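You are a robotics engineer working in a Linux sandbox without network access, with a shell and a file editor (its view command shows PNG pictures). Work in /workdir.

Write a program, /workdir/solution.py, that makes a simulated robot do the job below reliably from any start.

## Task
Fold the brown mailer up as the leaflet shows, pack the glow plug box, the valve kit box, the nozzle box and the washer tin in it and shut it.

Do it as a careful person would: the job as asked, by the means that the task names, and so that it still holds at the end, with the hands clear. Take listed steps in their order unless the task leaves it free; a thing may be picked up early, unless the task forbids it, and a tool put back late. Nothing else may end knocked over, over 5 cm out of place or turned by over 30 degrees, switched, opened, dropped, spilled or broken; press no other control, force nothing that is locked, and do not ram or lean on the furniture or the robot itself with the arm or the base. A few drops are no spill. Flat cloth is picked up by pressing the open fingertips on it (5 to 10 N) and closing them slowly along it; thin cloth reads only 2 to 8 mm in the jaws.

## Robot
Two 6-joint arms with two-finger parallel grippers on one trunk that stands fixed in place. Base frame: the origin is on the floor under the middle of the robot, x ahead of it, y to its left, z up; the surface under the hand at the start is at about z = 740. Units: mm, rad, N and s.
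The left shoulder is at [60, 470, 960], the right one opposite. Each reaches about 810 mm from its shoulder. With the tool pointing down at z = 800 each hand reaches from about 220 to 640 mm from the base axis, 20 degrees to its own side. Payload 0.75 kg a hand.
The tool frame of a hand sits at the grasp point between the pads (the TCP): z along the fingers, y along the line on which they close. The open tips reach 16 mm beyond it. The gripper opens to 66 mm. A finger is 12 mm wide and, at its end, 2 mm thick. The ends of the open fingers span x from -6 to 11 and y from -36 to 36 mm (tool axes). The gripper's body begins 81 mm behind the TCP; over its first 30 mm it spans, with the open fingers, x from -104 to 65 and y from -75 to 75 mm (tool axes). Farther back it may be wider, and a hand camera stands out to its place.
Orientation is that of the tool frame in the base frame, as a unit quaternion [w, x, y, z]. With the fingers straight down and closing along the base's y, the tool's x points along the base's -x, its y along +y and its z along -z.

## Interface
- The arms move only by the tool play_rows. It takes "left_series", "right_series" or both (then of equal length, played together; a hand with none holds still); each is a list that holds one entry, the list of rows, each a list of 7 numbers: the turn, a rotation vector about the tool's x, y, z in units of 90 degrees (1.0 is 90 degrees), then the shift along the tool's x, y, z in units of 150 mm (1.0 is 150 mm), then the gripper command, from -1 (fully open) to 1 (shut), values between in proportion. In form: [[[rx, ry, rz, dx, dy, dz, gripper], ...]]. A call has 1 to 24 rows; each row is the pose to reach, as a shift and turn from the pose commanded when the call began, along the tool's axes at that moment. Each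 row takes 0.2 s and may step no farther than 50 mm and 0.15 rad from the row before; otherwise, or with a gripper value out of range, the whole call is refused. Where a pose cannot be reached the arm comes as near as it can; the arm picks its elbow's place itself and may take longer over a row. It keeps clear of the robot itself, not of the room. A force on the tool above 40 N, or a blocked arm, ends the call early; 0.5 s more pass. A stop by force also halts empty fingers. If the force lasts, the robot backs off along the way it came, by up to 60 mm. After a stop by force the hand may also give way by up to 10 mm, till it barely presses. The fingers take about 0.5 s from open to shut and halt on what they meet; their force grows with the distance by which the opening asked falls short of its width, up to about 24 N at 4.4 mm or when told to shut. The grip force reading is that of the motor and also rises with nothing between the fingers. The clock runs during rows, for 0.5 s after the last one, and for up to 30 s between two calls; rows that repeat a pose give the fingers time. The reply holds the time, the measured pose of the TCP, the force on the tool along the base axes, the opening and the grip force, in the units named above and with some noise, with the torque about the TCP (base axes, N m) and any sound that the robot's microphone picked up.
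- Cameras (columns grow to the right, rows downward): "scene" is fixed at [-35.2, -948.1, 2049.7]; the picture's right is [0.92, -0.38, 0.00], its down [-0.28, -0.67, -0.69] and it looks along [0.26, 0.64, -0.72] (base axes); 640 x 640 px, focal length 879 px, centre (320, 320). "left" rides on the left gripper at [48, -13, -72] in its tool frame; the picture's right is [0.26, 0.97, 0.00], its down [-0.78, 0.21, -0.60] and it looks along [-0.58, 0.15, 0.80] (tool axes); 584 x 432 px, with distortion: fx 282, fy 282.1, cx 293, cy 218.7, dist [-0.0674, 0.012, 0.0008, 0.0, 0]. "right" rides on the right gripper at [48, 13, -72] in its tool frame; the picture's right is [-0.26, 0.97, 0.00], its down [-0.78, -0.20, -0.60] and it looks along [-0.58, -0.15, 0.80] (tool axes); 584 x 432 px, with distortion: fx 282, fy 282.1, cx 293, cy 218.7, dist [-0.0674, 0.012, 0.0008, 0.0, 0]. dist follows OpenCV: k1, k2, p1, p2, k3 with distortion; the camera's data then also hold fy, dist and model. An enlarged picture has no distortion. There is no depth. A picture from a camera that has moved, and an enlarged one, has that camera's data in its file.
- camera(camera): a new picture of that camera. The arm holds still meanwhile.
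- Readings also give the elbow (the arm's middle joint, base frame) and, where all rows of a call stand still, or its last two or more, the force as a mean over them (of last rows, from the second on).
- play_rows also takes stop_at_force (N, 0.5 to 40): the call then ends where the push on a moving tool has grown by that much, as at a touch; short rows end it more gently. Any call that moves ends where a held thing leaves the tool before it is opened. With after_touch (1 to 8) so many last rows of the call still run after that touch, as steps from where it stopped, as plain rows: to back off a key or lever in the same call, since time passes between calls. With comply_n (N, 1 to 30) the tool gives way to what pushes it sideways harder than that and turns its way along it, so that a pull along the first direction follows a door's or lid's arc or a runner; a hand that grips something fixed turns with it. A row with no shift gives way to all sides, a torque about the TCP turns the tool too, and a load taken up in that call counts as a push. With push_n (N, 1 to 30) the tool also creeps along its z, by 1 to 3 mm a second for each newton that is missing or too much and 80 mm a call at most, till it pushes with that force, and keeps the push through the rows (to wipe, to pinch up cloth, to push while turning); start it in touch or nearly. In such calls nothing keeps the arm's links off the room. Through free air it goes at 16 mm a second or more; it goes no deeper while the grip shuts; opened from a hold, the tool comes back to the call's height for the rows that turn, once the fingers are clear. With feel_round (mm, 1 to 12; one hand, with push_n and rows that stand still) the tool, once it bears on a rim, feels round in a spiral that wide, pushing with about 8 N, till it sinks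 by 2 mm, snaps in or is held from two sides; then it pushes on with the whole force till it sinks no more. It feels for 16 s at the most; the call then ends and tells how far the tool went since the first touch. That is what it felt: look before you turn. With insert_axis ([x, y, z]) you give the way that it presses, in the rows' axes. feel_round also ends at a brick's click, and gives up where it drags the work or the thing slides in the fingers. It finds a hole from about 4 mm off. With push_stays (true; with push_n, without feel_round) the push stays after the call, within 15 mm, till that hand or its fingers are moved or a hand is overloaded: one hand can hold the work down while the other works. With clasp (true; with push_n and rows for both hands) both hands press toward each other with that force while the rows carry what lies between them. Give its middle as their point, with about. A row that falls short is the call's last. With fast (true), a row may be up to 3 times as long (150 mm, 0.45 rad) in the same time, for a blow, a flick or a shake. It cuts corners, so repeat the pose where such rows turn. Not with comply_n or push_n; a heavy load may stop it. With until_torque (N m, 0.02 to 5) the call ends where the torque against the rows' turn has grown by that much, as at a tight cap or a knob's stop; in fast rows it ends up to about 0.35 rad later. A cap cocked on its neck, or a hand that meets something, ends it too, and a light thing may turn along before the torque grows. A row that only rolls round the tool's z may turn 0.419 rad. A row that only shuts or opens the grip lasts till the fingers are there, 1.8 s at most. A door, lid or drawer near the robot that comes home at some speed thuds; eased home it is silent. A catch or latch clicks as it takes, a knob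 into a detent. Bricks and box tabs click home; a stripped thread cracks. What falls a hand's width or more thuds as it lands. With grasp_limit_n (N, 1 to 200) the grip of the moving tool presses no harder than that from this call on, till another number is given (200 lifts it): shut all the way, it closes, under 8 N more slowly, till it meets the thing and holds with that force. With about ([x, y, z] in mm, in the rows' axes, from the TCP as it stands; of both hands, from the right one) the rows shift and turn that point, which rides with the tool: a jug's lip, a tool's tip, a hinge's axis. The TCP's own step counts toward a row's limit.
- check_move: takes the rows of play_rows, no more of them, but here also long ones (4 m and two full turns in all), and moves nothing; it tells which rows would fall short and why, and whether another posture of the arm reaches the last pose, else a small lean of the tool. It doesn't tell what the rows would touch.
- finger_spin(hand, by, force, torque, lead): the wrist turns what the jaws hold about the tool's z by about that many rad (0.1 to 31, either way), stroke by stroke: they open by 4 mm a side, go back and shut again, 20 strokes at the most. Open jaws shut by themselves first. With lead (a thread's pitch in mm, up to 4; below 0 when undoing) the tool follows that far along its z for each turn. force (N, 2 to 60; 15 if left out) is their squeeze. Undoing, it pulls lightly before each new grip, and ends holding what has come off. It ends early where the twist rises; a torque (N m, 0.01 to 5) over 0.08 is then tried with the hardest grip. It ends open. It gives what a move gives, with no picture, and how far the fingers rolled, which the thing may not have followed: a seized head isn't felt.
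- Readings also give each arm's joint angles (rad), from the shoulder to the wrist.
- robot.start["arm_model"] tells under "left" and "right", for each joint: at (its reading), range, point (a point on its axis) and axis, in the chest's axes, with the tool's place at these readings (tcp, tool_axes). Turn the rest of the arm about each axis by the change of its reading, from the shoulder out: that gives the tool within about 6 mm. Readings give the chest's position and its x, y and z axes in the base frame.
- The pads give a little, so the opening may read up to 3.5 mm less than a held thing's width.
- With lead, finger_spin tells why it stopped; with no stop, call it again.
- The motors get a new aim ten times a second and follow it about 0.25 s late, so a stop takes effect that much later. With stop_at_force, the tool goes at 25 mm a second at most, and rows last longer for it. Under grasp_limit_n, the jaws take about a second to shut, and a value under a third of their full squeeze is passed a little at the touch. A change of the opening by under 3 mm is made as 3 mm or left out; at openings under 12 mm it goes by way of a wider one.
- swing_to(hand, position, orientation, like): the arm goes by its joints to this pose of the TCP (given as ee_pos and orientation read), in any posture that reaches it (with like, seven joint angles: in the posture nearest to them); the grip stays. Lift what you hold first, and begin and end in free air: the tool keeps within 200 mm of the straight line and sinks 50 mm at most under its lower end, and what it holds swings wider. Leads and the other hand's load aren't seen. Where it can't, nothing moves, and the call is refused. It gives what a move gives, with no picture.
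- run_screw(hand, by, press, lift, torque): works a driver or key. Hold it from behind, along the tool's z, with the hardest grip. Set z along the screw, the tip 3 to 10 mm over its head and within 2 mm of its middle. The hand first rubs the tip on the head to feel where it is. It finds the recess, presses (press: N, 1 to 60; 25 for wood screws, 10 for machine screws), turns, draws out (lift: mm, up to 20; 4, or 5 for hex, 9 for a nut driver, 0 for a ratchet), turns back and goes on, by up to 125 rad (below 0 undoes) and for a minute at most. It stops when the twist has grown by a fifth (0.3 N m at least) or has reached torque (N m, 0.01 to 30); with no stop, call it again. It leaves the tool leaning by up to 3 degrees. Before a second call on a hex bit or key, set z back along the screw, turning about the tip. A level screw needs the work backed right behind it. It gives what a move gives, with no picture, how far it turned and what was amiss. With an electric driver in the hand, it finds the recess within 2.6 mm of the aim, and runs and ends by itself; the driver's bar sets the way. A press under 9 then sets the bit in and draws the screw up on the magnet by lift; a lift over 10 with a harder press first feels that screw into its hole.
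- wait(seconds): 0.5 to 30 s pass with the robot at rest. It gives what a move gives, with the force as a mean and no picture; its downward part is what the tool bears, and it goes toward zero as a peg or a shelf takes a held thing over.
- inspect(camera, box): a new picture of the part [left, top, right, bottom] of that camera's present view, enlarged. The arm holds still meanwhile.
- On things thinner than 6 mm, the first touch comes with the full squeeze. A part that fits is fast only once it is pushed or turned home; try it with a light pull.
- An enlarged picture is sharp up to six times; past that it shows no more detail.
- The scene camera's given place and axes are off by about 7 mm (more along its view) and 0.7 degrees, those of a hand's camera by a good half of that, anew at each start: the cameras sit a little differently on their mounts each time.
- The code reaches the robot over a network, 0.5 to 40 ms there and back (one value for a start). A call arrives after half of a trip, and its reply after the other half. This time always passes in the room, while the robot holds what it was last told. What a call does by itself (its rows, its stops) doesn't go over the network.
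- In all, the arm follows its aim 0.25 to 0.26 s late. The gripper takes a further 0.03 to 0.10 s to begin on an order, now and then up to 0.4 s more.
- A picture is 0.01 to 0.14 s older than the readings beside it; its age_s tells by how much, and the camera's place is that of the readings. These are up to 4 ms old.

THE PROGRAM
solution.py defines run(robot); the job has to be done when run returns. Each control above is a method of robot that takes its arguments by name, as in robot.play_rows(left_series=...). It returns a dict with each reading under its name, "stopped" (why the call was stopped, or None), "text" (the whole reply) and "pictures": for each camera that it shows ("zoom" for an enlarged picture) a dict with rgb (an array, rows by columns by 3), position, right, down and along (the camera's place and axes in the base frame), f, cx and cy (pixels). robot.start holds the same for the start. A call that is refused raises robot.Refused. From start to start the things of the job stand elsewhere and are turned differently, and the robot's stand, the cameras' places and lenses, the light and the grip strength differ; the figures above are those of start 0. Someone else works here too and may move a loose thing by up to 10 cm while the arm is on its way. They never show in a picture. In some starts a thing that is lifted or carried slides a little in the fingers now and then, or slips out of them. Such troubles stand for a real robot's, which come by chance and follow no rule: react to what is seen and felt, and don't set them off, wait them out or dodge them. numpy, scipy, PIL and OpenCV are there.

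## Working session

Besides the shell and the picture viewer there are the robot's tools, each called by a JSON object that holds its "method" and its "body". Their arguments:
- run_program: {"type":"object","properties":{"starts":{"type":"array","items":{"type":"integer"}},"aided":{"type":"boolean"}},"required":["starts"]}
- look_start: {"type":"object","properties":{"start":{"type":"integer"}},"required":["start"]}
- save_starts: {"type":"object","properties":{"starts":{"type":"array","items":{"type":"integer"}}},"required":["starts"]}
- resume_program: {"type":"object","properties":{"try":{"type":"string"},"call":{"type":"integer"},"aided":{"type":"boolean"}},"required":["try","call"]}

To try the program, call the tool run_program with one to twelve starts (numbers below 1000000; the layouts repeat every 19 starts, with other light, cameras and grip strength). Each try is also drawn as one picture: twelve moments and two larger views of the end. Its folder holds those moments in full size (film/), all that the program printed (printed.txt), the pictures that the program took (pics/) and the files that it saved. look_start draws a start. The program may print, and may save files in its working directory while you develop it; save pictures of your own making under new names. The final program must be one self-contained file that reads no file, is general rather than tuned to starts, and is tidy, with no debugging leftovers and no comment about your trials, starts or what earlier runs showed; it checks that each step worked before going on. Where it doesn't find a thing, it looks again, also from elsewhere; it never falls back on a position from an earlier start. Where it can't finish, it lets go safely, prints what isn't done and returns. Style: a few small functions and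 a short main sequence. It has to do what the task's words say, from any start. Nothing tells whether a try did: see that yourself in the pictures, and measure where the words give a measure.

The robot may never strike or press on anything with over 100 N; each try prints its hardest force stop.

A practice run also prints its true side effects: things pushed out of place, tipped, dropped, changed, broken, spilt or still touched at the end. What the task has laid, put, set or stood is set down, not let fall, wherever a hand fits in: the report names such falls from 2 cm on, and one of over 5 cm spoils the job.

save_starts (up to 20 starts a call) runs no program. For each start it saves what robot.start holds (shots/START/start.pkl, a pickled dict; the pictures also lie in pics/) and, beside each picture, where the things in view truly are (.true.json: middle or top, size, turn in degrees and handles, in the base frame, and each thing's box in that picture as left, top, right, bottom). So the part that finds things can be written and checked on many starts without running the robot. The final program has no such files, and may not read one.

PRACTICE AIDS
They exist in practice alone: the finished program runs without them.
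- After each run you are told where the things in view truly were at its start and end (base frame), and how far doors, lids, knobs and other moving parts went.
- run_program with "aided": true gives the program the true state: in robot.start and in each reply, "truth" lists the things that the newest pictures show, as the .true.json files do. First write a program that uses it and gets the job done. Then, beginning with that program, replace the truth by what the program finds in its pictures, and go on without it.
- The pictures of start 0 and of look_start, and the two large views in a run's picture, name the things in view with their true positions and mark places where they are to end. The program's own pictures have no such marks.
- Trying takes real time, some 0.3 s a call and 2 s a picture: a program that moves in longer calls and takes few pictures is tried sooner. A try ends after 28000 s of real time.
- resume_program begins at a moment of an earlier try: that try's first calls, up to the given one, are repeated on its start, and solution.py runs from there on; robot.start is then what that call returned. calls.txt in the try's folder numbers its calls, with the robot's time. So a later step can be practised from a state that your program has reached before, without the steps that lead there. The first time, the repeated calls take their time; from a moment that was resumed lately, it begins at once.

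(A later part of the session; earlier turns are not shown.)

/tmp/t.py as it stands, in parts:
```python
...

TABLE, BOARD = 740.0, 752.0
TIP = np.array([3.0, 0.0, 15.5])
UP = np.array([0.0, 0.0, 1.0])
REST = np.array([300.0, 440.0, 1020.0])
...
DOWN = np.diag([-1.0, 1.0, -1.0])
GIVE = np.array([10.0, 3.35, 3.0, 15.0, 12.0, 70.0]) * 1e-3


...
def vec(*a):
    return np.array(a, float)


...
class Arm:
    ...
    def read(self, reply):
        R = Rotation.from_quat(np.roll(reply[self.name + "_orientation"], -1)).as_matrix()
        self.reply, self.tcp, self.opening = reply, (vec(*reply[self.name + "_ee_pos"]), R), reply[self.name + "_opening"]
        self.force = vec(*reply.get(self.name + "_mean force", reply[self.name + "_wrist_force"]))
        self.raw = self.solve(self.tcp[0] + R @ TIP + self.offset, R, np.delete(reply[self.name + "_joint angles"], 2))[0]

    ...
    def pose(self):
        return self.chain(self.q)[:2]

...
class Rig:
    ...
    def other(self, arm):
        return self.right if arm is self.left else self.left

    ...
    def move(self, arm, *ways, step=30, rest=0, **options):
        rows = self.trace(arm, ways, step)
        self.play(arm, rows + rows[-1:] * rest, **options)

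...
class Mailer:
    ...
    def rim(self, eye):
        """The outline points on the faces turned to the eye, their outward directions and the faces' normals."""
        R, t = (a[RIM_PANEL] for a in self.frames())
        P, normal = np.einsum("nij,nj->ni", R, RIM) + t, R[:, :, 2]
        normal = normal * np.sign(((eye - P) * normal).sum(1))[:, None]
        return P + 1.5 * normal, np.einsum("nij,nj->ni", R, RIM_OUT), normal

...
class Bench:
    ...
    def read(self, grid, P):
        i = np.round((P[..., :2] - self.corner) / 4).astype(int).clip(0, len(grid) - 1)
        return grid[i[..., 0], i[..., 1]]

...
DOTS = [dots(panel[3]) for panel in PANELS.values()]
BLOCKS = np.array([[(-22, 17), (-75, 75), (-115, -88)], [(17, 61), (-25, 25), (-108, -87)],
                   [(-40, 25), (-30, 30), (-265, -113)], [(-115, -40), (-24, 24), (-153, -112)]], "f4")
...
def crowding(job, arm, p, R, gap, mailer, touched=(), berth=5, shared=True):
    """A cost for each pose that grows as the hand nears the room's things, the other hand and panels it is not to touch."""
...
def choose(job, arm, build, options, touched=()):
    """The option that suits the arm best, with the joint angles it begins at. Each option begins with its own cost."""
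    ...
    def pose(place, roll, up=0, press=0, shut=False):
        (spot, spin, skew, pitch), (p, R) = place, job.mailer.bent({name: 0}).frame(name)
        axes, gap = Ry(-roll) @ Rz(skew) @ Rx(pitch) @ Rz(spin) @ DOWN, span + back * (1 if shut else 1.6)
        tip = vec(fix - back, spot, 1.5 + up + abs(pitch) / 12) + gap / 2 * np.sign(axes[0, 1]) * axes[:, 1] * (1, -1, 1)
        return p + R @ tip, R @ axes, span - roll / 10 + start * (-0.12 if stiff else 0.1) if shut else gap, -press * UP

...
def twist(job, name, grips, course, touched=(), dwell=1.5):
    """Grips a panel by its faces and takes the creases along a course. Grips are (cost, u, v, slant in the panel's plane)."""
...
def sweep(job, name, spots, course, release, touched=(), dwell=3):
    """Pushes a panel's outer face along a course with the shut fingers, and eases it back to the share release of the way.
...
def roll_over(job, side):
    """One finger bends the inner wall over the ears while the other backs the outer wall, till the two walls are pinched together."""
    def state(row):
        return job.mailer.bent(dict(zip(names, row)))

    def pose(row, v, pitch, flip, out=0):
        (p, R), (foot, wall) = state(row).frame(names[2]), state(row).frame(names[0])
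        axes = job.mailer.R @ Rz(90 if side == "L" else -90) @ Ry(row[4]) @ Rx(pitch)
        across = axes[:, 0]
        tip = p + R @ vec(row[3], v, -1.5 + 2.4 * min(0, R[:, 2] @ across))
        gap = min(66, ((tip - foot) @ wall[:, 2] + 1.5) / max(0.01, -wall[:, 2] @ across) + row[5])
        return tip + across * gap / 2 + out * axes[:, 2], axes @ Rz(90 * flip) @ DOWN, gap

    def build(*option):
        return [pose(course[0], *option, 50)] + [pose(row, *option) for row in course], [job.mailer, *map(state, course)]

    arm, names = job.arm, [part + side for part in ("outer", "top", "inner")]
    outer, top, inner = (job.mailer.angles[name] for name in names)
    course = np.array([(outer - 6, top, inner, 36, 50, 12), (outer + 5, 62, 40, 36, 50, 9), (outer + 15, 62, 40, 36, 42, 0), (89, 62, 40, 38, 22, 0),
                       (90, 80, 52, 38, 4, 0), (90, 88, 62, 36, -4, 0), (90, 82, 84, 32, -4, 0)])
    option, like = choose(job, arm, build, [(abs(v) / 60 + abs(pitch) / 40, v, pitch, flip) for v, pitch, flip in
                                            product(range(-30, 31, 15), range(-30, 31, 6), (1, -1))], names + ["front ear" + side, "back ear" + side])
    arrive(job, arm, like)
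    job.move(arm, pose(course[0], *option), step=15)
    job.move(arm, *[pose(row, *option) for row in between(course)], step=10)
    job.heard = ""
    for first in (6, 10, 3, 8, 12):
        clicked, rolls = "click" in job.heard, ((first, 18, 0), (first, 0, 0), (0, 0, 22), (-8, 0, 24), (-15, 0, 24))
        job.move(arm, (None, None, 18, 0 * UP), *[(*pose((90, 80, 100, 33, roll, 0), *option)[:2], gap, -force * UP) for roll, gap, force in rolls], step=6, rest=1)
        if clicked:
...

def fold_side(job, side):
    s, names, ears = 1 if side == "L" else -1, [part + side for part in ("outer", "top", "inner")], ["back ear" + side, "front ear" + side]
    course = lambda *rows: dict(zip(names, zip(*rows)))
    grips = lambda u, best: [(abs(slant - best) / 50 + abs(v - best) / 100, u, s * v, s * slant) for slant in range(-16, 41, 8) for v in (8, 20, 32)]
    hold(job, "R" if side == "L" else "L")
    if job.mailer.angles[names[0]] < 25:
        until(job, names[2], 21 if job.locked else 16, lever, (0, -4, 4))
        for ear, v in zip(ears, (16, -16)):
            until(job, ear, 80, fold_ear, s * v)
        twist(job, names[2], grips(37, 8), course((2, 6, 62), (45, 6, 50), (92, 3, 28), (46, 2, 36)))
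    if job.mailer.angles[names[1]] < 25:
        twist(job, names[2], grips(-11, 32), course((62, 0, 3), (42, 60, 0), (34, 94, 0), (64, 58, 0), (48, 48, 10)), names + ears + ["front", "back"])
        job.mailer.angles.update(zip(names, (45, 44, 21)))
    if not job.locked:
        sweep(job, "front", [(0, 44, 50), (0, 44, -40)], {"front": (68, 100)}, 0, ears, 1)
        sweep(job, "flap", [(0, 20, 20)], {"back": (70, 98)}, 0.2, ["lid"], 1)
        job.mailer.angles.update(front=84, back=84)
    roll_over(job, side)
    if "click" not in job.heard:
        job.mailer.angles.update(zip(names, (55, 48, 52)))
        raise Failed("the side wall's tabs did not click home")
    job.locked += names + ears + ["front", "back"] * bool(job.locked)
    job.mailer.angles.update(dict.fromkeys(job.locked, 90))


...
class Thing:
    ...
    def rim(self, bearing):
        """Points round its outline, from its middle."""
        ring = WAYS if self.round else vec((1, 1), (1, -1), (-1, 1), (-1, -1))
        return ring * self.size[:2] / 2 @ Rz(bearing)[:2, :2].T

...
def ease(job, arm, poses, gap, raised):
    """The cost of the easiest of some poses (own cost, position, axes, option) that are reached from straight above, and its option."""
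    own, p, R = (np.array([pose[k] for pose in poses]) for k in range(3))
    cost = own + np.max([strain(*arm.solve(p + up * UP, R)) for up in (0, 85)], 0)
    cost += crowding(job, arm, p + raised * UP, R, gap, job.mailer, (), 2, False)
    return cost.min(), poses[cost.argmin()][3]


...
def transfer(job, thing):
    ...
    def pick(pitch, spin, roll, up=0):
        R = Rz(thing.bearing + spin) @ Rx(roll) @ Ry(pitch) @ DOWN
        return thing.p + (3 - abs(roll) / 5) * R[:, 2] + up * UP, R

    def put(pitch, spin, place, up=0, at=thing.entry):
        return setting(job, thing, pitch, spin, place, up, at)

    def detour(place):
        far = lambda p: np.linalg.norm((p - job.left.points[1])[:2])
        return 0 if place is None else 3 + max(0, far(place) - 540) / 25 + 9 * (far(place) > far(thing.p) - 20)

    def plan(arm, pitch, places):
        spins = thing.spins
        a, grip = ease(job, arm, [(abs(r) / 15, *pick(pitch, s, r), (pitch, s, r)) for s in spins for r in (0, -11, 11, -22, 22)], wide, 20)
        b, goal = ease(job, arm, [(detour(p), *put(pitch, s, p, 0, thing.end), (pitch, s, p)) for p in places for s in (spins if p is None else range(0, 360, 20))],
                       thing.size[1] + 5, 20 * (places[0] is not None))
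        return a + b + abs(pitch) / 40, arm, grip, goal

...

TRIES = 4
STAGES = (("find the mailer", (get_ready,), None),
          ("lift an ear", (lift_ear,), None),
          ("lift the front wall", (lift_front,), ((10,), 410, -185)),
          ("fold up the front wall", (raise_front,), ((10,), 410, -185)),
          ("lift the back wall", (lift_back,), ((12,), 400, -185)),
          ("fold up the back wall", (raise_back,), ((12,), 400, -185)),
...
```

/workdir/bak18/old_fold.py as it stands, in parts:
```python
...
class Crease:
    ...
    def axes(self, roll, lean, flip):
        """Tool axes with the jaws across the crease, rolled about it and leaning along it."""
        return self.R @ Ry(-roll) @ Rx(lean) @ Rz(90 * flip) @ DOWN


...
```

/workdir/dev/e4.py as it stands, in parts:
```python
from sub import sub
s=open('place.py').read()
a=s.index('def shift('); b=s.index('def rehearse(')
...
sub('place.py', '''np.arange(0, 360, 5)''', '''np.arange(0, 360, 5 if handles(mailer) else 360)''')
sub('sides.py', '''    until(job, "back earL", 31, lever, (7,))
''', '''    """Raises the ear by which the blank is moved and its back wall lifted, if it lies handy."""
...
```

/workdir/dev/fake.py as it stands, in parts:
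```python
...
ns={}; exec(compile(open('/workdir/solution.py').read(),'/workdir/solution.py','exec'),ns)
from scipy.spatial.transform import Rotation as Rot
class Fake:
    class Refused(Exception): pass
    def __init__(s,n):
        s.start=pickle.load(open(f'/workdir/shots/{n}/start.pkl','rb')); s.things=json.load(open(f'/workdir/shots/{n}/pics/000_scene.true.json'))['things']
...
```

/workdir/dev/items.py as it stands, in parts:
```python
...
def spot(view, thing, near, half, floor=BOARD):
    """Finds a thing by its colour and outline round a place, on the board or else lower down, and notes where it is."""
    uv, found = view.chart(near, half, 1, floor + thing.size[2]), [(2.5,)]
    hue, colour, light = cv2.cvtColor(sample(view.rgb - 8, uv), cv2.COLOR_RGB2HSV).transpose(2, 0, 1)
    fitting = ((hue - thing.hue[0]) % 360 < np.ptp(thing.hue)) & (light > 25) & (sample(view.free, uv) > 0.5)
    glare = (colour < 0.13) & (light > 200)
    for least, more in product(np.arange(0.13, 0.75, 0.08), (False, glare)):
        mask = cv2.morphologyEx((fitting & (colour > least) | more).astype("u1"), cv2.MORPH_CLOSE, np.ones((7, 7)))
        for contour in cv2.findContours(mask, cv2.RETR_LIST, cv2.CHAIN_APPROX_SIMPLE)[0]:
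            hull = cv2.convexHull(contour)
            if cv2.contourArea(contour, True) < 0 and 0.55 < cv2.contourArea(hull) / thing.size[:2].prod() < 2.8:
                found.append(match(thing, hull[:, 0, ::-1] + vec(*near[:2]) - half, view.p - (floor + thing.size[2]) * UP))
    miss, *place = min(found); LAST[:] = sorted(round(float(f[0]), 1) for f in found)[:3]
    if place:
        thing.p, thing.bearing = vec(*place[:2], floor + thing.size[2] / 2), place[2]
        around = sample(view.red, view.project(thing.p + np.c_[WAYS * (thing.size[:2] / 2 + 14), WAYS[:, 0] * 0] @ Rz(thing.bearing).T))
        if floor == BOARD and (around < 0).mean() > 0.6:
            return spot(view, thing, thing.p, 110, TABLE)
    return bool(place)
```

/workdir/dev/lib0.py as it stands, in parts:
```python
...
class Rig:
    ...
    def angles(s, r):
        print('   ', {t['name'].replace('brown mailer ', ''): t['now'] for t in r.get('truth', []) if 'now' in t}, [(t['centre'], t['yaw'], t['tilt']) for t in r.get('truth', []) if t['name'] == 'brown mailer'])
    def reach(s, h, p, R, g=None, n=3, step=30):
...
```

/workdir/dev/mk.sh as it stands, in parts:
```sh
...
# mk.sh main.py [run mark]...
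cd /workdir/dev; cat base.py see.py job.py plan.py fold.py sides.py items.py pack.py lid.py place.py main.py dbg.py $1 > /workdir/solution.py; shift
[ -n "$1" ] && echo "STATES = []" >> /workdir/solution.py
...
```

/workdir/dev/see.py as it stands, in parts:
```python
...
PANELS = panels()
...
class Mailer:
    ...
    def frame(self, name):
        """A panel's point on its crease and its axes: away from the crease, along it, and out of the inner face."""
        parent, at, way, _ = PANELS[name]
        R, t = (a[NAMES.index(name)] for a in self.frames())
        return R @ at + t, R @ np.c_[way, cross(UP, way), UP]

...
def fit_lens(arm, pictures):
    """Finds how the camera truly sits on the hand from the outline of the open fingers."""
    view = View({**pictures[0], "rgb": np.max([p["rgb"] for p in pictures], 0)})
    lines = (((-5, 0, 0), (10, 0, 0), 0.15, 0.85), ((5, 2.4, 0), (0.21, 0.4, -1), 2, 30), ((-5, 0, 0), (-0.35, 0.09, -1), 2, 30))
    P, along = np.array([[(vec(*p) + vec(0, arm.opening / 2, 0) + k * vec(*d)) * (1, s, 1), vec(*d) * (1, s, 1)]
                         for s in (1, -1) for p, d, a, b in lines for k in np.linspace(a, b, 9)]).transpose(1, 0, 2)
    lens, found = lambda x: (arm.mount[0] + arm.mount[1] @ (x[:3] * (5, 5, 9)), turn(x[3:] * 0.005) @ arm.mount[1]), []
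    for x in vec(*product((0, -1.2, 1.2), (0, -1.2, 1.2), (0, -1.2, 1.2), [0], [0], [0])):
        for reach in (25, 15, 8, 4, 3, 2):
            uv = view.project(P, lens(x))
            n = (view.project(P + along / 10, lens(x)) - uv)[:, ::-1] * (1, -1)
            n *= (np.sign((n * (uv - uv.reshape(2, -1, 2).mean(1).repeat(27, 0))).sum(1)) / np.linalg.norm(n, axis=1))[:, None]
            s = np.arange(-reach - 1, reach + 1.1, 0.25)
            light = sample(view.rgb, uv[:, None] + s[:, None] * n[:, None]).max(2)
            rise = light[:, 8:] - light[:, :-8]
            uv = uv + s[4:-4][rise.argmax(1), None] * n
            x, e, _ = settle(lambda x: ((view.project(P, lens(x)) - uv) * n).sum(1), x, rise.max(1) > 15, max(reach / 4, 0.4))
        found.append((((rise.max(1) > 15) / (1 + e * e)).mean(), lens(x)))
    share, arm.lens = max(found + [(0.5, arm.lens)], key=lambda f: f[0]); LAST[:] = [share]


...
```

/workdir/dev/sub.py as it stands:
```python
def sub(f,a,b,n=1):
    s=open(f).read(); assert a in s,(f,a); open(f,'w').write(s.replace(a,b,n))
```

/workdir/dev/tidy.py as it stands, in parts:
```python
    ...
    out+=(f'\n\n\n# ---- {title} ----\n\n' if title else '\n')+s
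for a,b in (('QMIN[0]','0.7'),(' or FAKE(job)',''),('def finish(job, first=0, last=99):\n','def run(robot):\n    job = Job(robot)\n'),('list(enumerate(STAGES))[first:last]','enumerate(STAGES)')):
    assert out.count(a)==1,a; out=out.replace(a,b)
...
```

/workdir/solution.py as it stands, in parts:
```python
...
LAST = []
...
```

```bash
cd /workdir/dev; awk 'length>140 {print NR": "$0}' /tmp/t.py; grep -n -A12 "^def rehearse" /tmp/t.py; tail -32 /tmp/t.py
```

```text
483:     cards = [cv2.resize(((view.red - 0.08) / 0.05).clip(-1, 1) * view.free, None, fx=1 / 3, fy=1 / 3, interpolation=cv2.INTER_AREA) for view in views]
649:         self.height = np.where(ndimage.distance_transform_edt(~self.board) < 25, np.clip(-1.5 * self.clear, 12, 34), np.clip(25 - 1.3 * self.clear, 42, 110))
690:     rim = [p for a, b in zip(outline, np.roll(outline, -1, 0)) for p in np.linspace(a, b, int(np.linalg.norm(b - a) / step) + 1, endpoint=False)]
698: HANDS = np.array([hand(lean, toward, spin) for lean in (0, 14, 28, 40, 50, 62, 75) for toward in range(0, 360 if lean else 1, 20 if lean > 20 else 45)
705:     return np.array([(x, s * (y + gap / 2), z) for z, xs, ys in ((0, (-5, 5), (0, 2.4)), (-62, (-28, 20), (5, 27))) for x in xs for y in ys for s in (1, -1)])
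735:     return np.maximum(np.maximum(abs(x + 4 * f) - 5 - 19 * f, abs(abs(y) - gap / 2 - 1.2 - 14.8 * f) - 1.2 - 9.8 * f), abs(z + 44) - 44).min(-1)
868:     nudged = np.array([job.mailer.bent({name: angles.get(name, 0) + 4}).rim(view.p)[0][among] for name in dict.fromkeys(["dx", "dy", "turn", *names, *loose(job)])])
882:     for enough, doubts in ((0.75, {"dx": 40, "dy": 40, "turn": 12, **dict.fromkeys(names, 35 / max(1, len(names)) ** 0.3)}), (0.55, {"dx": 70, "dy": 70, "turn": 45})):
925:     options = [((less + abs(skew) + abs(pitch) / 2 + abs(skew * pitch) / 4) / 10 + unbacked[spot], 50 - less - start / 3 * (not stiff), spot, spin, skew, pitch)
1092:     course = np.array([(outer - 6, top, inner, 36, 50, 12), (outer + 5, 62, 40, 36, 50, 9), (outer + 15, 62, 40, 36, 42, 0), (89, 62, 40, 38, 22, 0),
1095:                                             product(range(-30, 31, 15), range(-30, 31, 6), (1, -1))], names + ["front ear" + side, "back ear" + side])
1102:         job.move(arm, (None, None, 18, 0 * UP), *[(*pose((90, 80, 100, 33, roll, 0), *option)[:2], gap, -force * UP) for roll, gap, force in rolls], step=6, rest=1)
1124:     """The right hand keeps the mailer from sliding, by a side that is finished or still flat. If it is there already, its press is checked."""
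1134:             stances = [(abs(lean - 42) / 50 + abs(skew) / 100, lean, 90 * s + skew) for lean in (52, 42, 30, 15) for skew in range(-45, 46, 15)]
1149:     for peak, first, middle, last, end in ((95, 60, 40, 15, 15), (95, 60, 50, 30, 15), (95, 48, 36, 15, 15), (87, 68, 58, 44, 17), (95, 60, 50, 30, 25), (87, 68, 58, 44, 30)):
1162:         sweep(job, "lid", [(v / 100 - 0.2, (32, 27, 16, -10), (v, 20)) for v in (20, 70)], {name: (start - 11, 160 + 4 * (start > 70))}, 0.15, ["wingL", "back", "flap"], 25)
1165:         sweep(job, name, [((68 - v) / 70, (44, 44, 37, 37, 40), v) for v in (68, 45)], {name: (start * 0.9, 156 + 4 * (start > 70))}, 0.25 * (start < 70), dwell=12)
1203:     grips = lambda u, best: [(abs(slant - best) / 50 + abs(v - best) / 100, u, s * v, s * slant) for slant in range(-16, 41, 8) for v in (8, 20, 32)]
1211:         twist(job, names[2], grips(-11, 32), course((62, 0, 3), (42, 60, 0), (34, 94, 0), (64, 58, 0), (48, 48, 10)), names + ears + ["front", "back"])
1294:         cost = strain(q, room) + aside / 50 + np.linalg.norm(q - arm.aim, axis=1) / 6 + crowding(job, arm, p, HANDS, 66, job.mailer, (), 30, False)
1306:     places = [board + vec(x, 0, 0) for x in (0, 90, -90)] + [job.mailer.p] + [vec(x, y, BOARD) for y in (-110, -280, 60) for x in (520, 360)]
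1358:         b, goal = ease(job, arm, [(detour(p), *put(pitch, s, p, 0, thing.end), (pitch, s, p)) for p in places for s in (spins if p is None else range(0, 360, 20))],
1390:         job.move(arm, put(*goal, 70), put(*goal, 20), put(*goal, 8), put(*goal, 2), put(*goal, 2, thing.end), put(*goal, -1, thing.end), step=15, rest=1)
1437:     """Bends a crease between the fingertips, which follow a spot on the panel and one on its parent, given by (u, v, the way back from the crease).
1455:     option, like = choose(job, job.arm, build, [(abs(pitch) / 50 + lag / 50, pitch, lag, flip) for pitch, lag in slants for flip in (1, -1)], ["lid", name, *touched])
1466:     course = [(lid, angle, slack, 55, 0) for angle, slack in ((job.mailer.angles[name] - 6, 8), (95, 4), (130, 0), *[(168, 0)] * 4, (130, 3), (96, 12))]
1487:     """Pinches the ridge between lid and flap, and goes on through some more rows. A leaning lid would shove the box away, so it is held then."""
1512:     pinch_flap(job, (45, 135, -3, 68, 5), (58, 135, -3, 64, 5), (70, 125, -3, 55, 5), (75, 75, 0, 0, 3), (82, 40, 0, 0, 3), (90, 0, 0, 0, 3),
1597:     """Free places for the mailer, likeliest first: near one of the facings, about that far ahead, and with the spot held (y) in the right hand's reach."""
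1586:def rehearse(job, mailer, action, *arguments):
1587-    """How hard the hardest move of an action would be with the mailer in some place."""
1588-    rehearsal = Rehearsal(job, mailer)
1589-    try:
1590-        action(rehearsal, *arguments)
1591-        return max(rehearsal.costs)
1592-    except Failed as why:
1593-        return np.inf
1594-
1595-
1596-def places(job, facings, ahead, held):
1597-    """Free places for the mailer, likeliest first: near one of the facings, about that far ahead, and with the spot held (y) in the right hand's reach."""
1598-    mailer, bench, found = job.mailer.levelled(), job.bench, []
          ("fold the left wing", (wing, "L"), ((-8,), 400, -185)),
          ("fold the right side", (fold_side, "R"), ((172,), 390, 82)),
          ("fold the right wing", (wing, "R"), ((172,), 385, 82)),
          ("find the things", (find_things,), None),
          ("pack the things", (pack,), ((15, 195), 380, 0)),
          ("shut the lid", (shut,), ((15, 200), 400, 0)))


def attempt(job, task, stage, wish):
    """Does a stage where it is easy to do. After a mishap it looks at the mailer anew and goes on from what it sees."""
    for k in range(TRIES):
        try:
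            if k and job.bench:
                stand_back(job)
                survey(job, *loose(job))
            if wish and arrange(job, stage, wish):
                arrange(job, stage, wish)
            stage[0](job, *stage[1:])
            return True
        except (Failed, job.robot.Refused) as why:
            print(f"Could not {task} (attempt {k + 1} of {TRIES}): {why}")
    return False


def run(robot):
    job = Job(robot)
    for k, stage in enumerate(STAGES):
        if not attempt(job, *stage):
            print("Not done:", ", ".join(task for task, *_ in STAGES[k:]))
            break
    if job.bench:
        attempt(job, "take the hands clear", (stand_back,), None)
```

```bash
cd /workdir/dev; python3 s7.py 1 9 c '107_start11[23]' | sed -E 's/ [0-9]+s\]/]/g' > /tmp/before.txt; python3 s7.py 11 12 c '107_start11[23]' | sed -E 's/ [0-9]+s\]/]/g' >> /tmp/before.txt
python3 - <<'E'
from sub import sub
sub('see.py','''fx=1 / 3, fy=1 / 3, interpolation=cv2.INTER_AREA) for view in views]''','''fx=1 / 3, fy=1 / 3, interpolation=cv2.INTER_AREA)
             for view in views]''')
sub('job.py','''        self.height = np.where(ndimage.distance_transform_edt(~self.board) < 25, np.clip''','''        by_board = ndimage.distance_transform_edt(~self.board) < 25
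        self.height = np.where(by_board, np.clip''')
sub('plan.py','''np.roll(outline, -1, 0)) for p in np.linspace(a, b, int(np.linalg.norm''','''np.roll(outline, -1, 0))
           for p in np.linspace(a, b, int(np.linalg.norm''')
sub('plan.py','''62, 75) for toward in range(0, 360 if lean else 1, 20 if lean > 20 else 45)
                  for spin''','''62, 75)
                  for toward in range(0, 360 if lean else 1, 20 if lean > 20 else 45) for spin''')
sub('plan.py','''    return np.array([(x, s * (y + gap / 2), z) for z, xs, ys in ((0, (-5, 5), (0, 2.4)), (-62, (-28, 20), (5, 27))) for x''','''    sections = (0, (-5, 5), (0, 2.4)), (-62, (-28, 20), (5, 27))
    return np.array([(x, s * (y + gap / 2), z) for z, xs, ys in sections for x''')
sub('plan.py','''    return np.maximum(np.maximum(abs(x + 4 * f) - 5 - 19 * f, abs(abs(y) - gap / 2 - 1.2 - 14.8 * f) - 1.2 - 9.8 * f), abs(z + 44) - 44).min(-1)''','''    sideways = np.maximum(abs(x + 4 * f) - 5 - 19 * f, abs(abs(y) - gap / 2 - 1.2 - 14.8 * f) - 1.2 - 9.8 * f)
    return np.maximum(sideways, abs(z + 44) - 44).min(-1)''')
sub('fold.py','''.rim(view.p)[0][among] for name in dict.fromkeys(''','''.rim(view.p)[0][among]
                       for name in dict.fromkeys(''')
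sub('fold.py','''    for enough, doubts in ((0.75, {"dx": 40, "dy": 40, "turn": 12, **dict.fromkeys(names, 35 / max(1, len(names)) ** 0.3)}), (0.55''','''    creases = dict.fromkeys(names, 35 / max(1, len(names)) ** 0.3)
    for enough, doubts in ((0.75, {"dx": 40, "dy": 40, "turn": 12, **creases}), (0.55''')
sub('fold.py','''/ 10 + unbacked[spot], 50 - less''','''/ 10 + unbacked[spot],
                50 - less''')
sub('fold.py','''(outer + 15, 62, 40, 36, 42, 0), (89, 62, 40, 38, 22, 0),
                       (90, 80''','''(outer + 15, 62, 40, 36, 42, 0),
                       (89, 62, 40, 38, 22, 0), (90, 80''')
sub('fold.py','''    option, like = choose(job, arm, build, [(abs(v) / 60 + abs(pitch) / 40, v, pitch, flip) for v, pitch, flip in
                                            product(range(-30, 31, 15), range(-30, 31, 6), (1, -1))], names''','''    options = [(abs(v) / 60 + abs(pitch) / 40, v, pitch, flip)
               for v, pitch, flip in product(range(-30, 31, 15), range(-30, 31, 6), (1, -1))]
    option, like = choose(job, arm, build, options, names''')
sub('fold.py','''        job.move(arm, (None, None, 18, 0 * UP), *[(*pose((90, 80, 100, 33, roll, 0), *option)[:2], gap, -force * UP) for roll, gap, force in rolls], step=6''','''        stroke = [(*pose((90, 80, 100, 33, roll, 0), *option)[:2], gap, -force * UP) for roll, gap, force in rolls]
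        job.move(arm, (None, None, 18, 0 * UP), *stroke, step=6''')
sub('fold.py','''till the two walls are pinched together."""''','''till the two walls are pinched together.

    A row holds the three creases' angles, the finger's place on the inner wall, the hand's roll and the jaws' slack."""''')
sub('sides.py','''"""The right hand keeps the mailer from sliding, by a side that is finished or still flat. If it is there already, its press is checked."""''','''"""The right hand holds the mailer down by a side that is finished or still flat. If it is there already, its press is checked."""''')
sub('sides.py','''lean, 90 * s + skew) for lean in (52, 42''','''lean, 90 * s + skew)
                       for lean in (52, 42''')
sub('sides.py','''(95, 48, 36, 15, 15), (87, 68''','''(95, 48, 36, 15, 15),
                                           (87, 68''')
sub('sides.py','''        sweep(job, "lid", [(v / 100 - 0.2, (32, 27, 16, -10), (v, 20)) for v in (20, 70)], {name''','''        spots = [(v / 100 - 0.2, (32, 27, 16, -10), (v, 20)) for v in (20, 70)]
        sweep(job, "lid", spots, {name''')
sub('sides.py','''        sweep(job, name, [((68 - v) / 70, (44, 44, 37, 37, 40), v) for v in (68, 45)], {name''','''        spots = [((68 - v) / 70, (44, 44, 37, 37, 40), v) for v in (68, 45)]
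        sweep(job, name, spots, {name''')
sub('sides.py','''def fold_side(job, side):
    s, names, ears = 1 if side == "L" else -1, [part + side for part in ("outer", "top", "inner")], ["back ear" + side, "front ear" + side]
    course = lambda *rows: dict(zip(names, zip(*rows)))
    grips = lambda u, best: [(abs(slant - best) / 50 + abs(v - best) / 100, u, s * v, s * slant) for slant in range(-16, 41, 8) for v in (8, 20, 32)]
''','''def fold_side(job, side):
    """Turns both ears in, raises the side wall and rolls it over them till its tabs click."""
    def course(*rows):
        return dict(zip(names, zip(*rows)))

    def grips(u, best):
        return [(abs(slant - best) / 50 + abs(v - best) / 100, u, s * v, s * slant) for slant in range(-16, 41, 8) for v in (8, 20, 32)]

    s, names, ears = 1 if side == "L" else -1, [part + side for part in ("outer", "top", "inner")], ["back ear" + side, "front ear" + side]
''')
sub('sides.py','''        twist(job, names[2], grips(-11, 32), course((62, 0, 3), (42, 60, 0), (34, 94, 0), (64, 58, 0), (48, 48, 10)), names''','''        bending = course((62, 0, 3), (42, 60, 0), (34, 94, 0), (64, 58, 0), (48, 48, 10))
        twist(job, names[2], grips(-11, 32), bending, names''')
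sub('pack.py','''np.linalg.norm(q - arm.aim, axis=1) / 6 + crowding(job''','''np.linalg.norm(q - arm.aim, axis=1) / 6
        cost += crowding(job''')
sub('pack.py','''[job.mailer.p] + [vec(x, y, BOARD) for y''','''[job.mailer.p]
    places += [vec(x, y, BOARD) for y''')
sub('pack.py','''        spins = thing.spins
        a, grip = ease(job, arm, [(abs(r) / 15, *pick(pitch, s, r), (pitch, s, r)) for s in spins for r in (0, -11, 11, -22, 22)], wide, 20)
        b, goal = ease(job, arm, [(detour(p), *put(pitch, s, p, 0, thing.end), (pitch, s, p)) for p in places for s in (spins if p is None else range(0, 360, 20))],
                       thing.size[1] + 5, 20 * (places[0] is not None))
''','''        grips = [(abs(r) / 15, *pick(pitch, s, r), (pitch, s, r)) for s in thing.spins for r in (0, -11, 11, -22, 22)]
        goals = [(detour(p), *put(pitch, s, p, 0, thing.end), (pitch, s, p))
                 for p in places for s in (thing.spins if p is None else range(0, 360, 20))]
        a, grip = ease(job, arm, grips, wide, 20)
        b, goal = ease(job, arm, goals, thing.size[1] + 5, 20 * (places[0] is not None))
''')
sub('pack.py','''        job.move(arm, put(*goal, 70), put(*goal, 20), put(*goal, 8), put(*goal, 2), put(*goal, 2, thing.end), put(*goal, -1, thing.end), step''','''        job.move(arm, *[put(*goal, up) for up in (70, 20, 8, 2)], put(*goal, 2, thing.end), put(*goal, -1, thing.end), step''')
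sub('lid.py','''"""Bends a crease between the fingertips, which follow a spot on the panel and one on its parent, given by (u, v, the way back from the crease).''','''"""Bends a crease between the fingertips. The spot tells where one lies on the panel (u, v) and how far behind the crease the other.''')
sub('lid.py','''    option, like = choose(job, job.arm, build, [(abs(pitch) / 50 + lag / 50, pitch, lag, flip) for pitch, lag in slants for flip in (1, -1)], ["lid"''','''    options = [(abs(pitch) / 50 + lag / 50, pitch, lag, flip) for pitch, lag in slants for flip in (1, -1)]
    option, like = choose(job, job.arm, build, options, ["lid"''')
sub('lid.py','''    course = [(lid, angle, slack, 55, 0) for angle, slack in ((job.mailer.angles[name] - 6, 8), (95, 4), (130, 0), *[(168, 0)] * 4, (130, 3), (96, 12))]
''','''    squeeze = (job.mailer.angles[name] - 6, 8), (95, 4), (130, 0), *[(168, 0)] * 4, (130, 3), (96, 12)
    course = [(lid, angle, slack, 55, 0) for angle, slack in squeeze]
''')
sub('lid.py','''"""Pinches the ridge between lid and flap, and goes on through some more rows. A leaning lid would shove the box away, so it is held then."""''','''"""Pinches the ridge between lid and flap, and goes on through more rows. A leaning lid would shove the box, so it is held then."""''')
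sub('lid.py','''(70, 125, -3, 55, 5), (75, 75, 0, 0, 3), (82, 40, 0, 0, 3), (90, 0, 0, 0, 3),
               *[''','''(70, 125, -3, 55, 5),
               (75, 75, 0, 0, 3), (82, 40, 0, 0, 3), (90, 0, 0, 0, 3), *[''')
sub('place.py','''"""Free places for the mailer, likeliest first: near one of the facings, about that far ahead, and with the spot held (y) in the right hand's reach."""''','''"""Free places for the mailer, best first: near one of the facings, about that far ahead, with the held spot (its y) in reach."""''')
sub('main.py','''TRIES = 4
STAGES''','''TRIES = 4
# Each stage: its name, its action with arguments, and where the mailer had best lie for it (see places).
STAGES''')
sub('base.py','''TABLE, BOARD = 740.0, 752.0
TIP = np.array([3.0, 0.0, 15.5])
''','''TABLE, BOARD = 740.0, 752.0  # heights of the table and of the board that the things lie on
TIP = np.array([3.0, 0.0, 15.5])  # from the TCP to the point between the fingertips
''')
sub('base.py','''70.0]) * 1e-3
''','''70.0]) * 1e-3  # how far each joint yields, rad per N m
''')
sub('plan.py','''BLOCKS = np.array(''','''# The hand's body as blocks round the fingertips, in the tool's axes.
BLOCKS = np.array(''')
sub('tidy.py',"(('QMIN[0]','0.7'),","(('except Failed as why:\\n        return np.inf','except Failed:\\n        return np.inf'),('QMIN[0]','0.7'),")
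E
python3 s7.py 1 9 c '107_start11[23]' | sed -E 's/ [0-9]+s\]/]/g' > /tmp/after.txt; python3 s7.py 11 12 c '107_start11[23]' | sed -E 's/ [0-9]+s\]/]/g' >> /tmp/after.txt; cmp /tmp/before.txt /tmp/after.txt && echo same; cut -c1-200 /tmp/after.txt
python3 tidy.py /tmp/t.py; awk 'length>140 {print NR": "$0}' /tmp/t.py
cat > lint.py <<'E'
import ast,sys,builtins,symtable,re
src=open(sys.argv[1]).read(); top=symtable.symtable(src,'s','exec'); G={s.get_name() for s in top.get_symbols() if s.is_assigned() or s.is_imported() or s.is_namespace()}
used=set()
def walk(t):
    for s in t.get_symbols():
        if s.is_referenced() and (s.is_global() or t is top):
            used.add(s.get_name())
            if s.get_name() not in G and not hasattr(builtins,s.get_name()): print('undefined',t.get_name(),s.get_name())
    for c in t.get_children(): walk(c)
walk(top); print('unused globals',G-used)
T=ast.parse(src)
for f in ast.walk(T):
    if isinstance(f,ast.FunctionDef):
        loads={n.id for n in ast.walk(f) if isinstance(n,ast.Name) and isinstance(n.ctx,ast.Load)}
        st={n.id for n in ast.walk(f) if isinstance(n,ast.Name) and isinstance(n.ctx,ast.Store)}|{a.arg for a in f.args.args}
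        if st-loads-{'_','self'}: print('unused in',f.name,st-loads-{'_','self'})
A=[n for n in ast.walk(T) if isinstance(n,ast.Attribute)]
L={n.attr for n in A if isinstance(n.ctx,ast.Load)}
print('attrs never read',{n.attr for n in A if isinstance(n.ctx,ast.Store)}-L,'methods',{f.name for c in T.body if isinstance(c,ast.ClassDef) for f in c.body if isinstance(f,ast.FunctionDef)}-L)
print(sorted(set(re.findall(r'robot\.(\w+)',src))))
E
python3 lint.py /tmp/t.py
```

```text
same
107_start112: [1 [0.1 0.1]] [2 [0.3 0.3]] [3 (384,300,-1) [4.4 1.3 1.1]] [4 [1.5]] [5 [1. 0.3 1.2]] [6 (408,300,-21) [0.3 0.8 0.8 0.3 1.7 1.7 0.3 0.6 2.6]] [7 [0.8 2.8 1.7]] [8 (372,192,173) [0.3 0.5 
107_start113: [1 [0.2 0.1]] [2 [0.2 0.2]] [3 [1.2 0.7]] [4 (384,222,10) [0.1 1.3 1.6]] [5 [0.6 0.4 1.1]] [6 (456,240,-19) [0.1 0.8 1.1 0.4 0.6 1.9 0.2 0.8 2. ]] [7 [0.8 2.6 2. ]] [8 (384,168,170) [0.1
107_start112: [11 (372,234,12) [0. 3.4 0.7 0.7 0.6 0.5 0.2 0.1]] [12 []] 
107_start113: [11 (384,252,-162) [0. 0.8 0.1 0.3 0.4 0.4 0.6 0.3 1.1 0. 0.1]] [12 []] 
unused globals {'run', 'dots'}
unused in fit_lens {'share'}
unused in spot {'miss'}
unused in press_lid {'name'}
unused in frame {'parent'}
unused in wait {'seconds'}
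attrs never read {'reply'} methods set()
['Refused', 'camera', 'play_rows', 'start', 'swing_to', 'wait']
```

```bash
cd /workdir/dev; python3 - <<'E'
from sub import sub
sub('see.py',"        parent, at, way, _ = PANELS[name]\n","        _, at, way, _ = PANELS[name]\n")
sub('items.py',"    miss, *place = min(found)","    _, *place = min(found)")
sub('see.py',"share, arm.lens = max(found + [(0.5, arm.lens)], key=lambda f: f[0]); LAST[:] = [share]","arm.lens = max(found + [(0.5, arm.lens)], key=lambda f: f[0])[1]; LAST[:] = [max(f[0] for f in found)]")
sub('tidy.py',"('QMIN[0]','0.7'),","('QMIN[0]','0.7'),('self.reply, self.tcp, self.opening = reply, (','self.tcp, self.opening = ('),")
sub('fake.py',"from scipy.spatial.transform import Rotation as Rot\n","""from scipy.spatial.transform import Rotation as Rot
if 'JOBS' not in ns:
    ns['JOBS']=[None]; ns['unplain']=lambda o:o; init=ns['Job'].__init__; ns['Job'].__init__=lambda s,r:(init(s,r),ns['JOBS'].__setitem__(0,s))[0]
""")
E
python3 tidy.py; python3 lint.py /workdir/solution.py; time OMP_NUM_THREADS=1 python3 fake.py 0 | cut -c1-220
```

```text
unused globals {'dots', 'run'}
unused in press_lid {'name'}
unused in wait {'seconds'}
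attrs never read set() methods set()
['Refused', 'camera', 'play_rows', 'start', 'swing_to', 'wait']
Could not find the things (attempt 1 of 4): the glow plug box was not found
Could not find the things (attempt 2 of 4): the glow plug box was not found
Could not find the things (attempt 3 of 4): the glow plug box was not found
Could not find the things (attempt 4 of 4): the glow plug box was not found
Not done: find the things, pack the things, shut the lid
ok 0 562 calls 122 pics 1329 s
real	2m20.019s
user	2m4.519s
sys	0m16.206s
```

{"method": "run_program", "body": {"starts": [126,127,128,129,130,131,132,133,134,135,136,137], "aided": false}}

```text
start 126: the program ran to its end; ended at 1601 s after 674 calls; force stops 0; side effects: none; picture: runs/108_start126/film.png
truly, at the start (base frame, mm): brown mailer middle [481.0, 341.0, 741.0], turned -149.0 degrees; glow plug box middle [539.0, -47.0, 762.0], turned -95.0 degrees; brown mailer inside top [483.0, 338.0, 743.0], turned -149.0 degrees; valve kit box middle [480.0, -9.0, 761.0], turned -95.0 degrees; nozzle box middle [366.0, 15.0, 762.0], turned -101.0 degrees; washer tin middle [404.0, -71.0, 761.0], turned -98.0 degrees; spares board middle [448.0, -35.0, 746.0], turned -98.0 degrees; brown mailer right inner wall middle [320.0, 246.0, 741.0], turned to 0.0 degrees (shut 90.0, open 0.0); brown mailer right wall top middle [348.0, 262.0, 741.0], turned to 0.0 degrees (shut 90.0, open 0.0); brown mailer right outer wall middle [376.0, 279.0, 741.0], turned to -0.0 degrees (shut 90.0, open 0.0); brown mailer right back ear middle [425.0, 213.0, 741.0], turned to 0.0 degrees (shut 90.0, open 0.0); brown mailer right front ear middle [342.0, 354.0, 741.0], turned to -0.0 degrees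 (shut 90.0, open 0.0); brown mailer right lid wing middle [476.0, 147.0, 741.0], turned to 0.0 degrees (shut 90.0, open 0.0); blue cloth middle [381.0, -291.0, 758.0], its own corners [[501.0, -259.0, 751.0], [458.0, -338.0, 741.0], [285.0, -276.0, 741.0], [387.0, -200.0, 748.0]], 26% lying open; brown mailer back wall middle [523.0, 270.0, 741.0], turned to -0.0 degrees (shut 90.0, open 0.0); brown mailer front wall middle [439.0, 412.0, 741.0], turned to 0.0 degrees (shut 90.0, open 0.0)
truly, at the end (base frame, mm): brown mailer right wall top middle [347.0, 316.0, 800.0], turned to 84.3 degrees (shut 90.0, open 0.0); brown mailer right outer wall middle [346.0, 319.0, 771.0], turned to 89.5 degrees (shut 90.0, open 0.0); brown mailer right inner wall middle [348.0, 312.0, 772.0], turned to 95.0 degrees (shut 90.0, open 0.0); blue cloth middle [381.0, -291.0, 758.0], its own corners [[501.0, -259.0, 751.0], [458.0, -338.0, 741.0], [285.0, -276.0, 741.0], [387.0, -200.0, 748.0]], 26% lying open; brown mailer lid middle [375.0, 230.0, 797.0], turned to 91.2 degrees (shut 90.0, open 0.0); brown mailer back wall middle [324.0, 214.0, 771.0], turned to 91.3 degrees (shut 90.0, open 0.0); brown mailer front wall middle [427.0, 247.0, 770.0], turned to 89.1 degrees (shut 90.0, open 0.0); orange t-shirt middle [413.0, 667.0, 783.0], its own corners (two of the hem, then the upper outer ends) [[294.0, 666.0, 749.0], [451.0, 684.0, 745.0], [316.0, 550.0, 756.0], [334.0, 747.0, 749.0]], the middle of its top edge [542.0, 598.0, 746.0], 14% lying open; laundry tray middle [420.0, 664.0, 762.0], turned -89.0 degrees; brown mailer left wall top middle [403.0, 144.0, 799.0], turned to 94.5 degrees (shut 90.0, open 0.0); brown mailer left lid wing middle [400.0, 152.0, 776.0],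 turned to 89.6 degrees (shut 90.0, open 0.0); brown mailer left inner wall middle [402.0, 148.0, 770.0], turned to 84.8 degrees (shut 90.0, open 0.0); brown mailer left outer wall middle [404.0, 141.0, 771.0], turned to 89.5 degrees (shut 90.0, open 0.0)
truly, parts that move: brown mailer right inner wall turns from 90 (shut) to 0 (open) degrees: 0 at the start, 0 to 109.3 on the way, 95 at the end; brown mailer right wall top turns from 90 (shut) to 0 (open) degrees: 0 at the start, -0.8 to 97.9 on the way, 84.3 at the end; brown mailer right outer wall turns from 90 (shut) to 0 (open) degrees: -0 at the start, -3.9 to 90.5 on the way, 89.5 at the end; brown mailer right back ear turns from 90 (shut) to 0 (open) degrees: 0 at the start, -21.6 to 158.1 on the way, 89.5 at the end; brown mailer right front ear turns from 90 (shut) to 0 (open) degrees: -0 at the start, -20.2 to 165.2 on the way, 89.5 at the end; brown mailer right lid wing turns from 90 (shut) to 0 (open) degrees: 0 at the start, -0.1 to 168.6 on the way, 91.7 at the end; brown mailer back wall turns from 90 (shut) to 0 (open) degrees: -0 at the start, -0 to 145.4 on the way, 91.3 at the end; brown mailer front wall turns from 90 (shut) to 0 (open) degrees: 0 at the start, 0 to 145.2 on the way, 89.1 at the end

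start 127: the program ran to its end; ended at 1702 s after 703 calls; force stops 0; side effects: none; picture: runs/108_start127/film.png
truly, at the start (base frame, mm): brown mailer middle [302.0, 328.0, 741.0], turned -80.0 degrees; glow plug box middle [524.0, -11.0, 762.0], turned -74.0 degrees; brown mailer inside top [306.0, 329.0, 743.0], turned -80.0 degrees; valve kit box middle [454.0, 4.0, 761.0], turned -74.0 degrees; nozzle box middle [340.0, -16.0, 762.0], turned -80.0 degrees; washer tin middle [407.0, -82.0, 761.0], turned -77.0 degrees; spares board middle [434.0, -32.0, 746.0], turned -77.0 degrees; brown mailer right inner wall middle [335.0, 144.0, 741.0], turned to 0.0 degrees (shut 90.0, open 0.0); brown mailer lid middle [464.0, 357.0, 741.0], turned to -0.0 degrees (shut 90.0, open 0.0); brown mailer back wall middle [384.0, 343.0, 741.0], turned to -0.0 degrees (shut 90.0, open 0.0); brown mailer right lid wing middle [483.0, 255.0, 741.0], turned to 0.0 degrees (shut 90.0, open 0.0); brown mailer right wall top middle [329.0, 176.0, 741.0], turned to 0.0 degrees (shut 90.0, open 0.0); brown mailer right back ear middle [402.0, 231.0, 741.0], turned to 0.0 degrees (shut 90.0, open 0.0); brown mailer tuck flap middle [540.0, 370.0, 741.0], turned to -0.0 degrees (shut 90.0, open 0.0); brown mailer left lid wing middle [447.0, 459.0, 741.0], turned to 0.0 degrees (shut 90.0, open 0.0); brown mailer left back ear middle [363.0, 454.0, 741.0], turned to 0.0 degrees (shut 90.0, open 0.0)
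truly, at the end (base frame, mm): brown mailer middle [441.0, 178.0, 742.0], turned 124.0 degrees; glow plug box middle [421.0, 171.0, 753.0], turned 123.0 degrees; brown mailer inside top [438.0, 176.0, 743.0], turned 124.0 degrees; valve kit box middle [483.0, 153.0, 752.0], turned -147.0 degrees; nozzle box middle [425.0, 241.0, 753.0], turned -144.0 degrees; washer tin middle [459.0, 205.0, 752.0], turned 180.0 degrees; brown mailer right lid wing middle [380.0, 234.0, 846.0], turned to 93.1 degrees (shut 90.0, open 0.0); brown mailer right wall top middle [391.0, 253.0, 800.0], turned to 81.1 degrees (shut 90.0, open 0.0); brown mailer tuck flap middle [440.0, 177.0, 900.0], turned to 77.8 degrees (shut 90.0, open 0.0); brown mailer right outer wall middle [389.0, 256.0, 771.0], turned to 89.6 degrees (shut 90.0, open 0.0); brown mailer right inner wall middle [393.0, 250.0, 772.0], turned to 98.1 degrees (shut 90.0, open 0.0); brown mailer lid middle [408.0, 156.0, 850.0], turned to 13.6 degrees (shut 90.0, open 0.0); orange t-shirt middle [293.0, 709.0, 783.0], its own corners (two of the hem, then the upper outer ends) [[176.0, 690.0, 749.0], [329.0, 732.0, 745.0], [214.0, 579.0, 756.0], [203.0, 777.0, 749.0]], the middle of its top edge [431.0, 660.0, 746.0], 14% lying open; blue cloth middle [408.0, -232.0, 758.0], its own corners [[521.0, -182.0, 751.0], [491.0, -266.0, 741.0], [310.0, -231.0, 741.0], [400.0, -141.0, 748.0]], 26% lying open; laundry tray middle [301.0, 703.0, 762.0], turned -81.0 degrees; brown mailer front wall middle [487.0, 208.0, 770.0], turned to 89.5 degrees (shut 90.0, open 0.0)
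truly, parts that move: brown mailer right inner wall turns from 90 (shut) to 0 (open) degrees: 0 at the start, 0 to 100.4 on the way, 98.1 at the end; brown mailer lid turns from 90 (shut) to 0 (open) degrees: -0 at the start, -2.9 to 27.8 on the way, 13.6 at the end; brown mailer back wall turns from 90 (shut) to 0 (open) degrees: -0 at the start, -0.1 to 140.5 on the way, 90.9 at the end; brown mailer right lid wing turns from 90 (shut) to 0 (open) degrees: 0 at the start, 0 to 166.3 on the way, 93.1 at the end; brown mailer right wall top turns from 90 (shut) to 0 (open) degrees: 0 at the start, -1 to 98.3 on the way, 81.1 at the end; brown mailer right back ear turns from 90 (shut) to 0 (open) degrees: 0 at the start, -9 to 159.9 on the way, 89.5 at the end; brown mailer tuck flap turns from 90 (shut) to 0 (open) degrees: -0 at the start, -0 to 127.5 on the way, 77.8 at the end; brown mailer left lid wing turns from 90 (shut) to 0 (open) degrees: 0 at the start, -9.4 to 164.3 on the way, 73 at the end
Could not shut the lid (attempt 1 of 4): the flap did not go in behind the front wall
Could not shut the lid (attempt 2 of 4): there is no place where the hands can do it
Could not shut the lid (attempt 3 of 4): there is no place where the hands can do it
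Could not shut the lid (attempt 4 of 4): there is no place where the hands can do it
Not done: shut the lid

start 128: the program ran to its end; ended at 1498 s after 635 calls; force stops 0; side effects: none; picture: runs/108_start128/film.png
truly, at the start (base frame, mm): brown mailer middle [388.0, 127.0, 741.0], turned -76.0 degrees; glow plug box middle [536.0, -216.0, 762.0], turned -86.0 degrees; brown mailer inside top [392.0, 128.0, 743.0], turned -76.0 degrees; valve kit box middle [471.0, -187.0, 761.0], turned -86.0 degrees; nozzle box middle [355.0, -182.0, 762.0], turned -92.0 degrees; washer tin middle [407.0, -261.0, 761.0], turned -89.0 degrees; brown mailer front wall middle [308.0, 107.0, 741.0], turned to 0.0 degrees (shut 90.0, open 0.0); brown mailer right front ear middle [337.0, -3.0, 741.0], turned to -0.0 degrees (shut 90.0, open 0.0); brown mailer right outer wall middle [418.0, 9.0, 741.0], turned to -0.0 degrees (shut 90.0, open 0.0); brown mailer right wall top middle [426.0, -23.0, 741.0], turned to 0.0 degrees (shut 90.0, open 0.0); brown mailer back wall middle [469.0, 148.0, 741.0], turned to -0.0 degrees (shut 90.0, open 0.0); brown mailer right back ear middle [495.0, 37.0, 741.0], turned to 0.0 degrees (shut 90.0, open 0.0); brown mailer left front ear middle [281.0, 217.0, 741.0], turned to -0.0 degrees (shut 90.0, open 0.0); brown mailer right inner wall middle [434.0, -53.0, 741.0], turned to 0.0 degrees (shut 90.0, open 0.0); spares board middle [444.0, -218.0, 746.0], turned -89.0 degrees; brown mailer left outer wall middle [358.0, 246.0, 741.0], turned to -0.0 degrees (shut 90.0, open 0.0)
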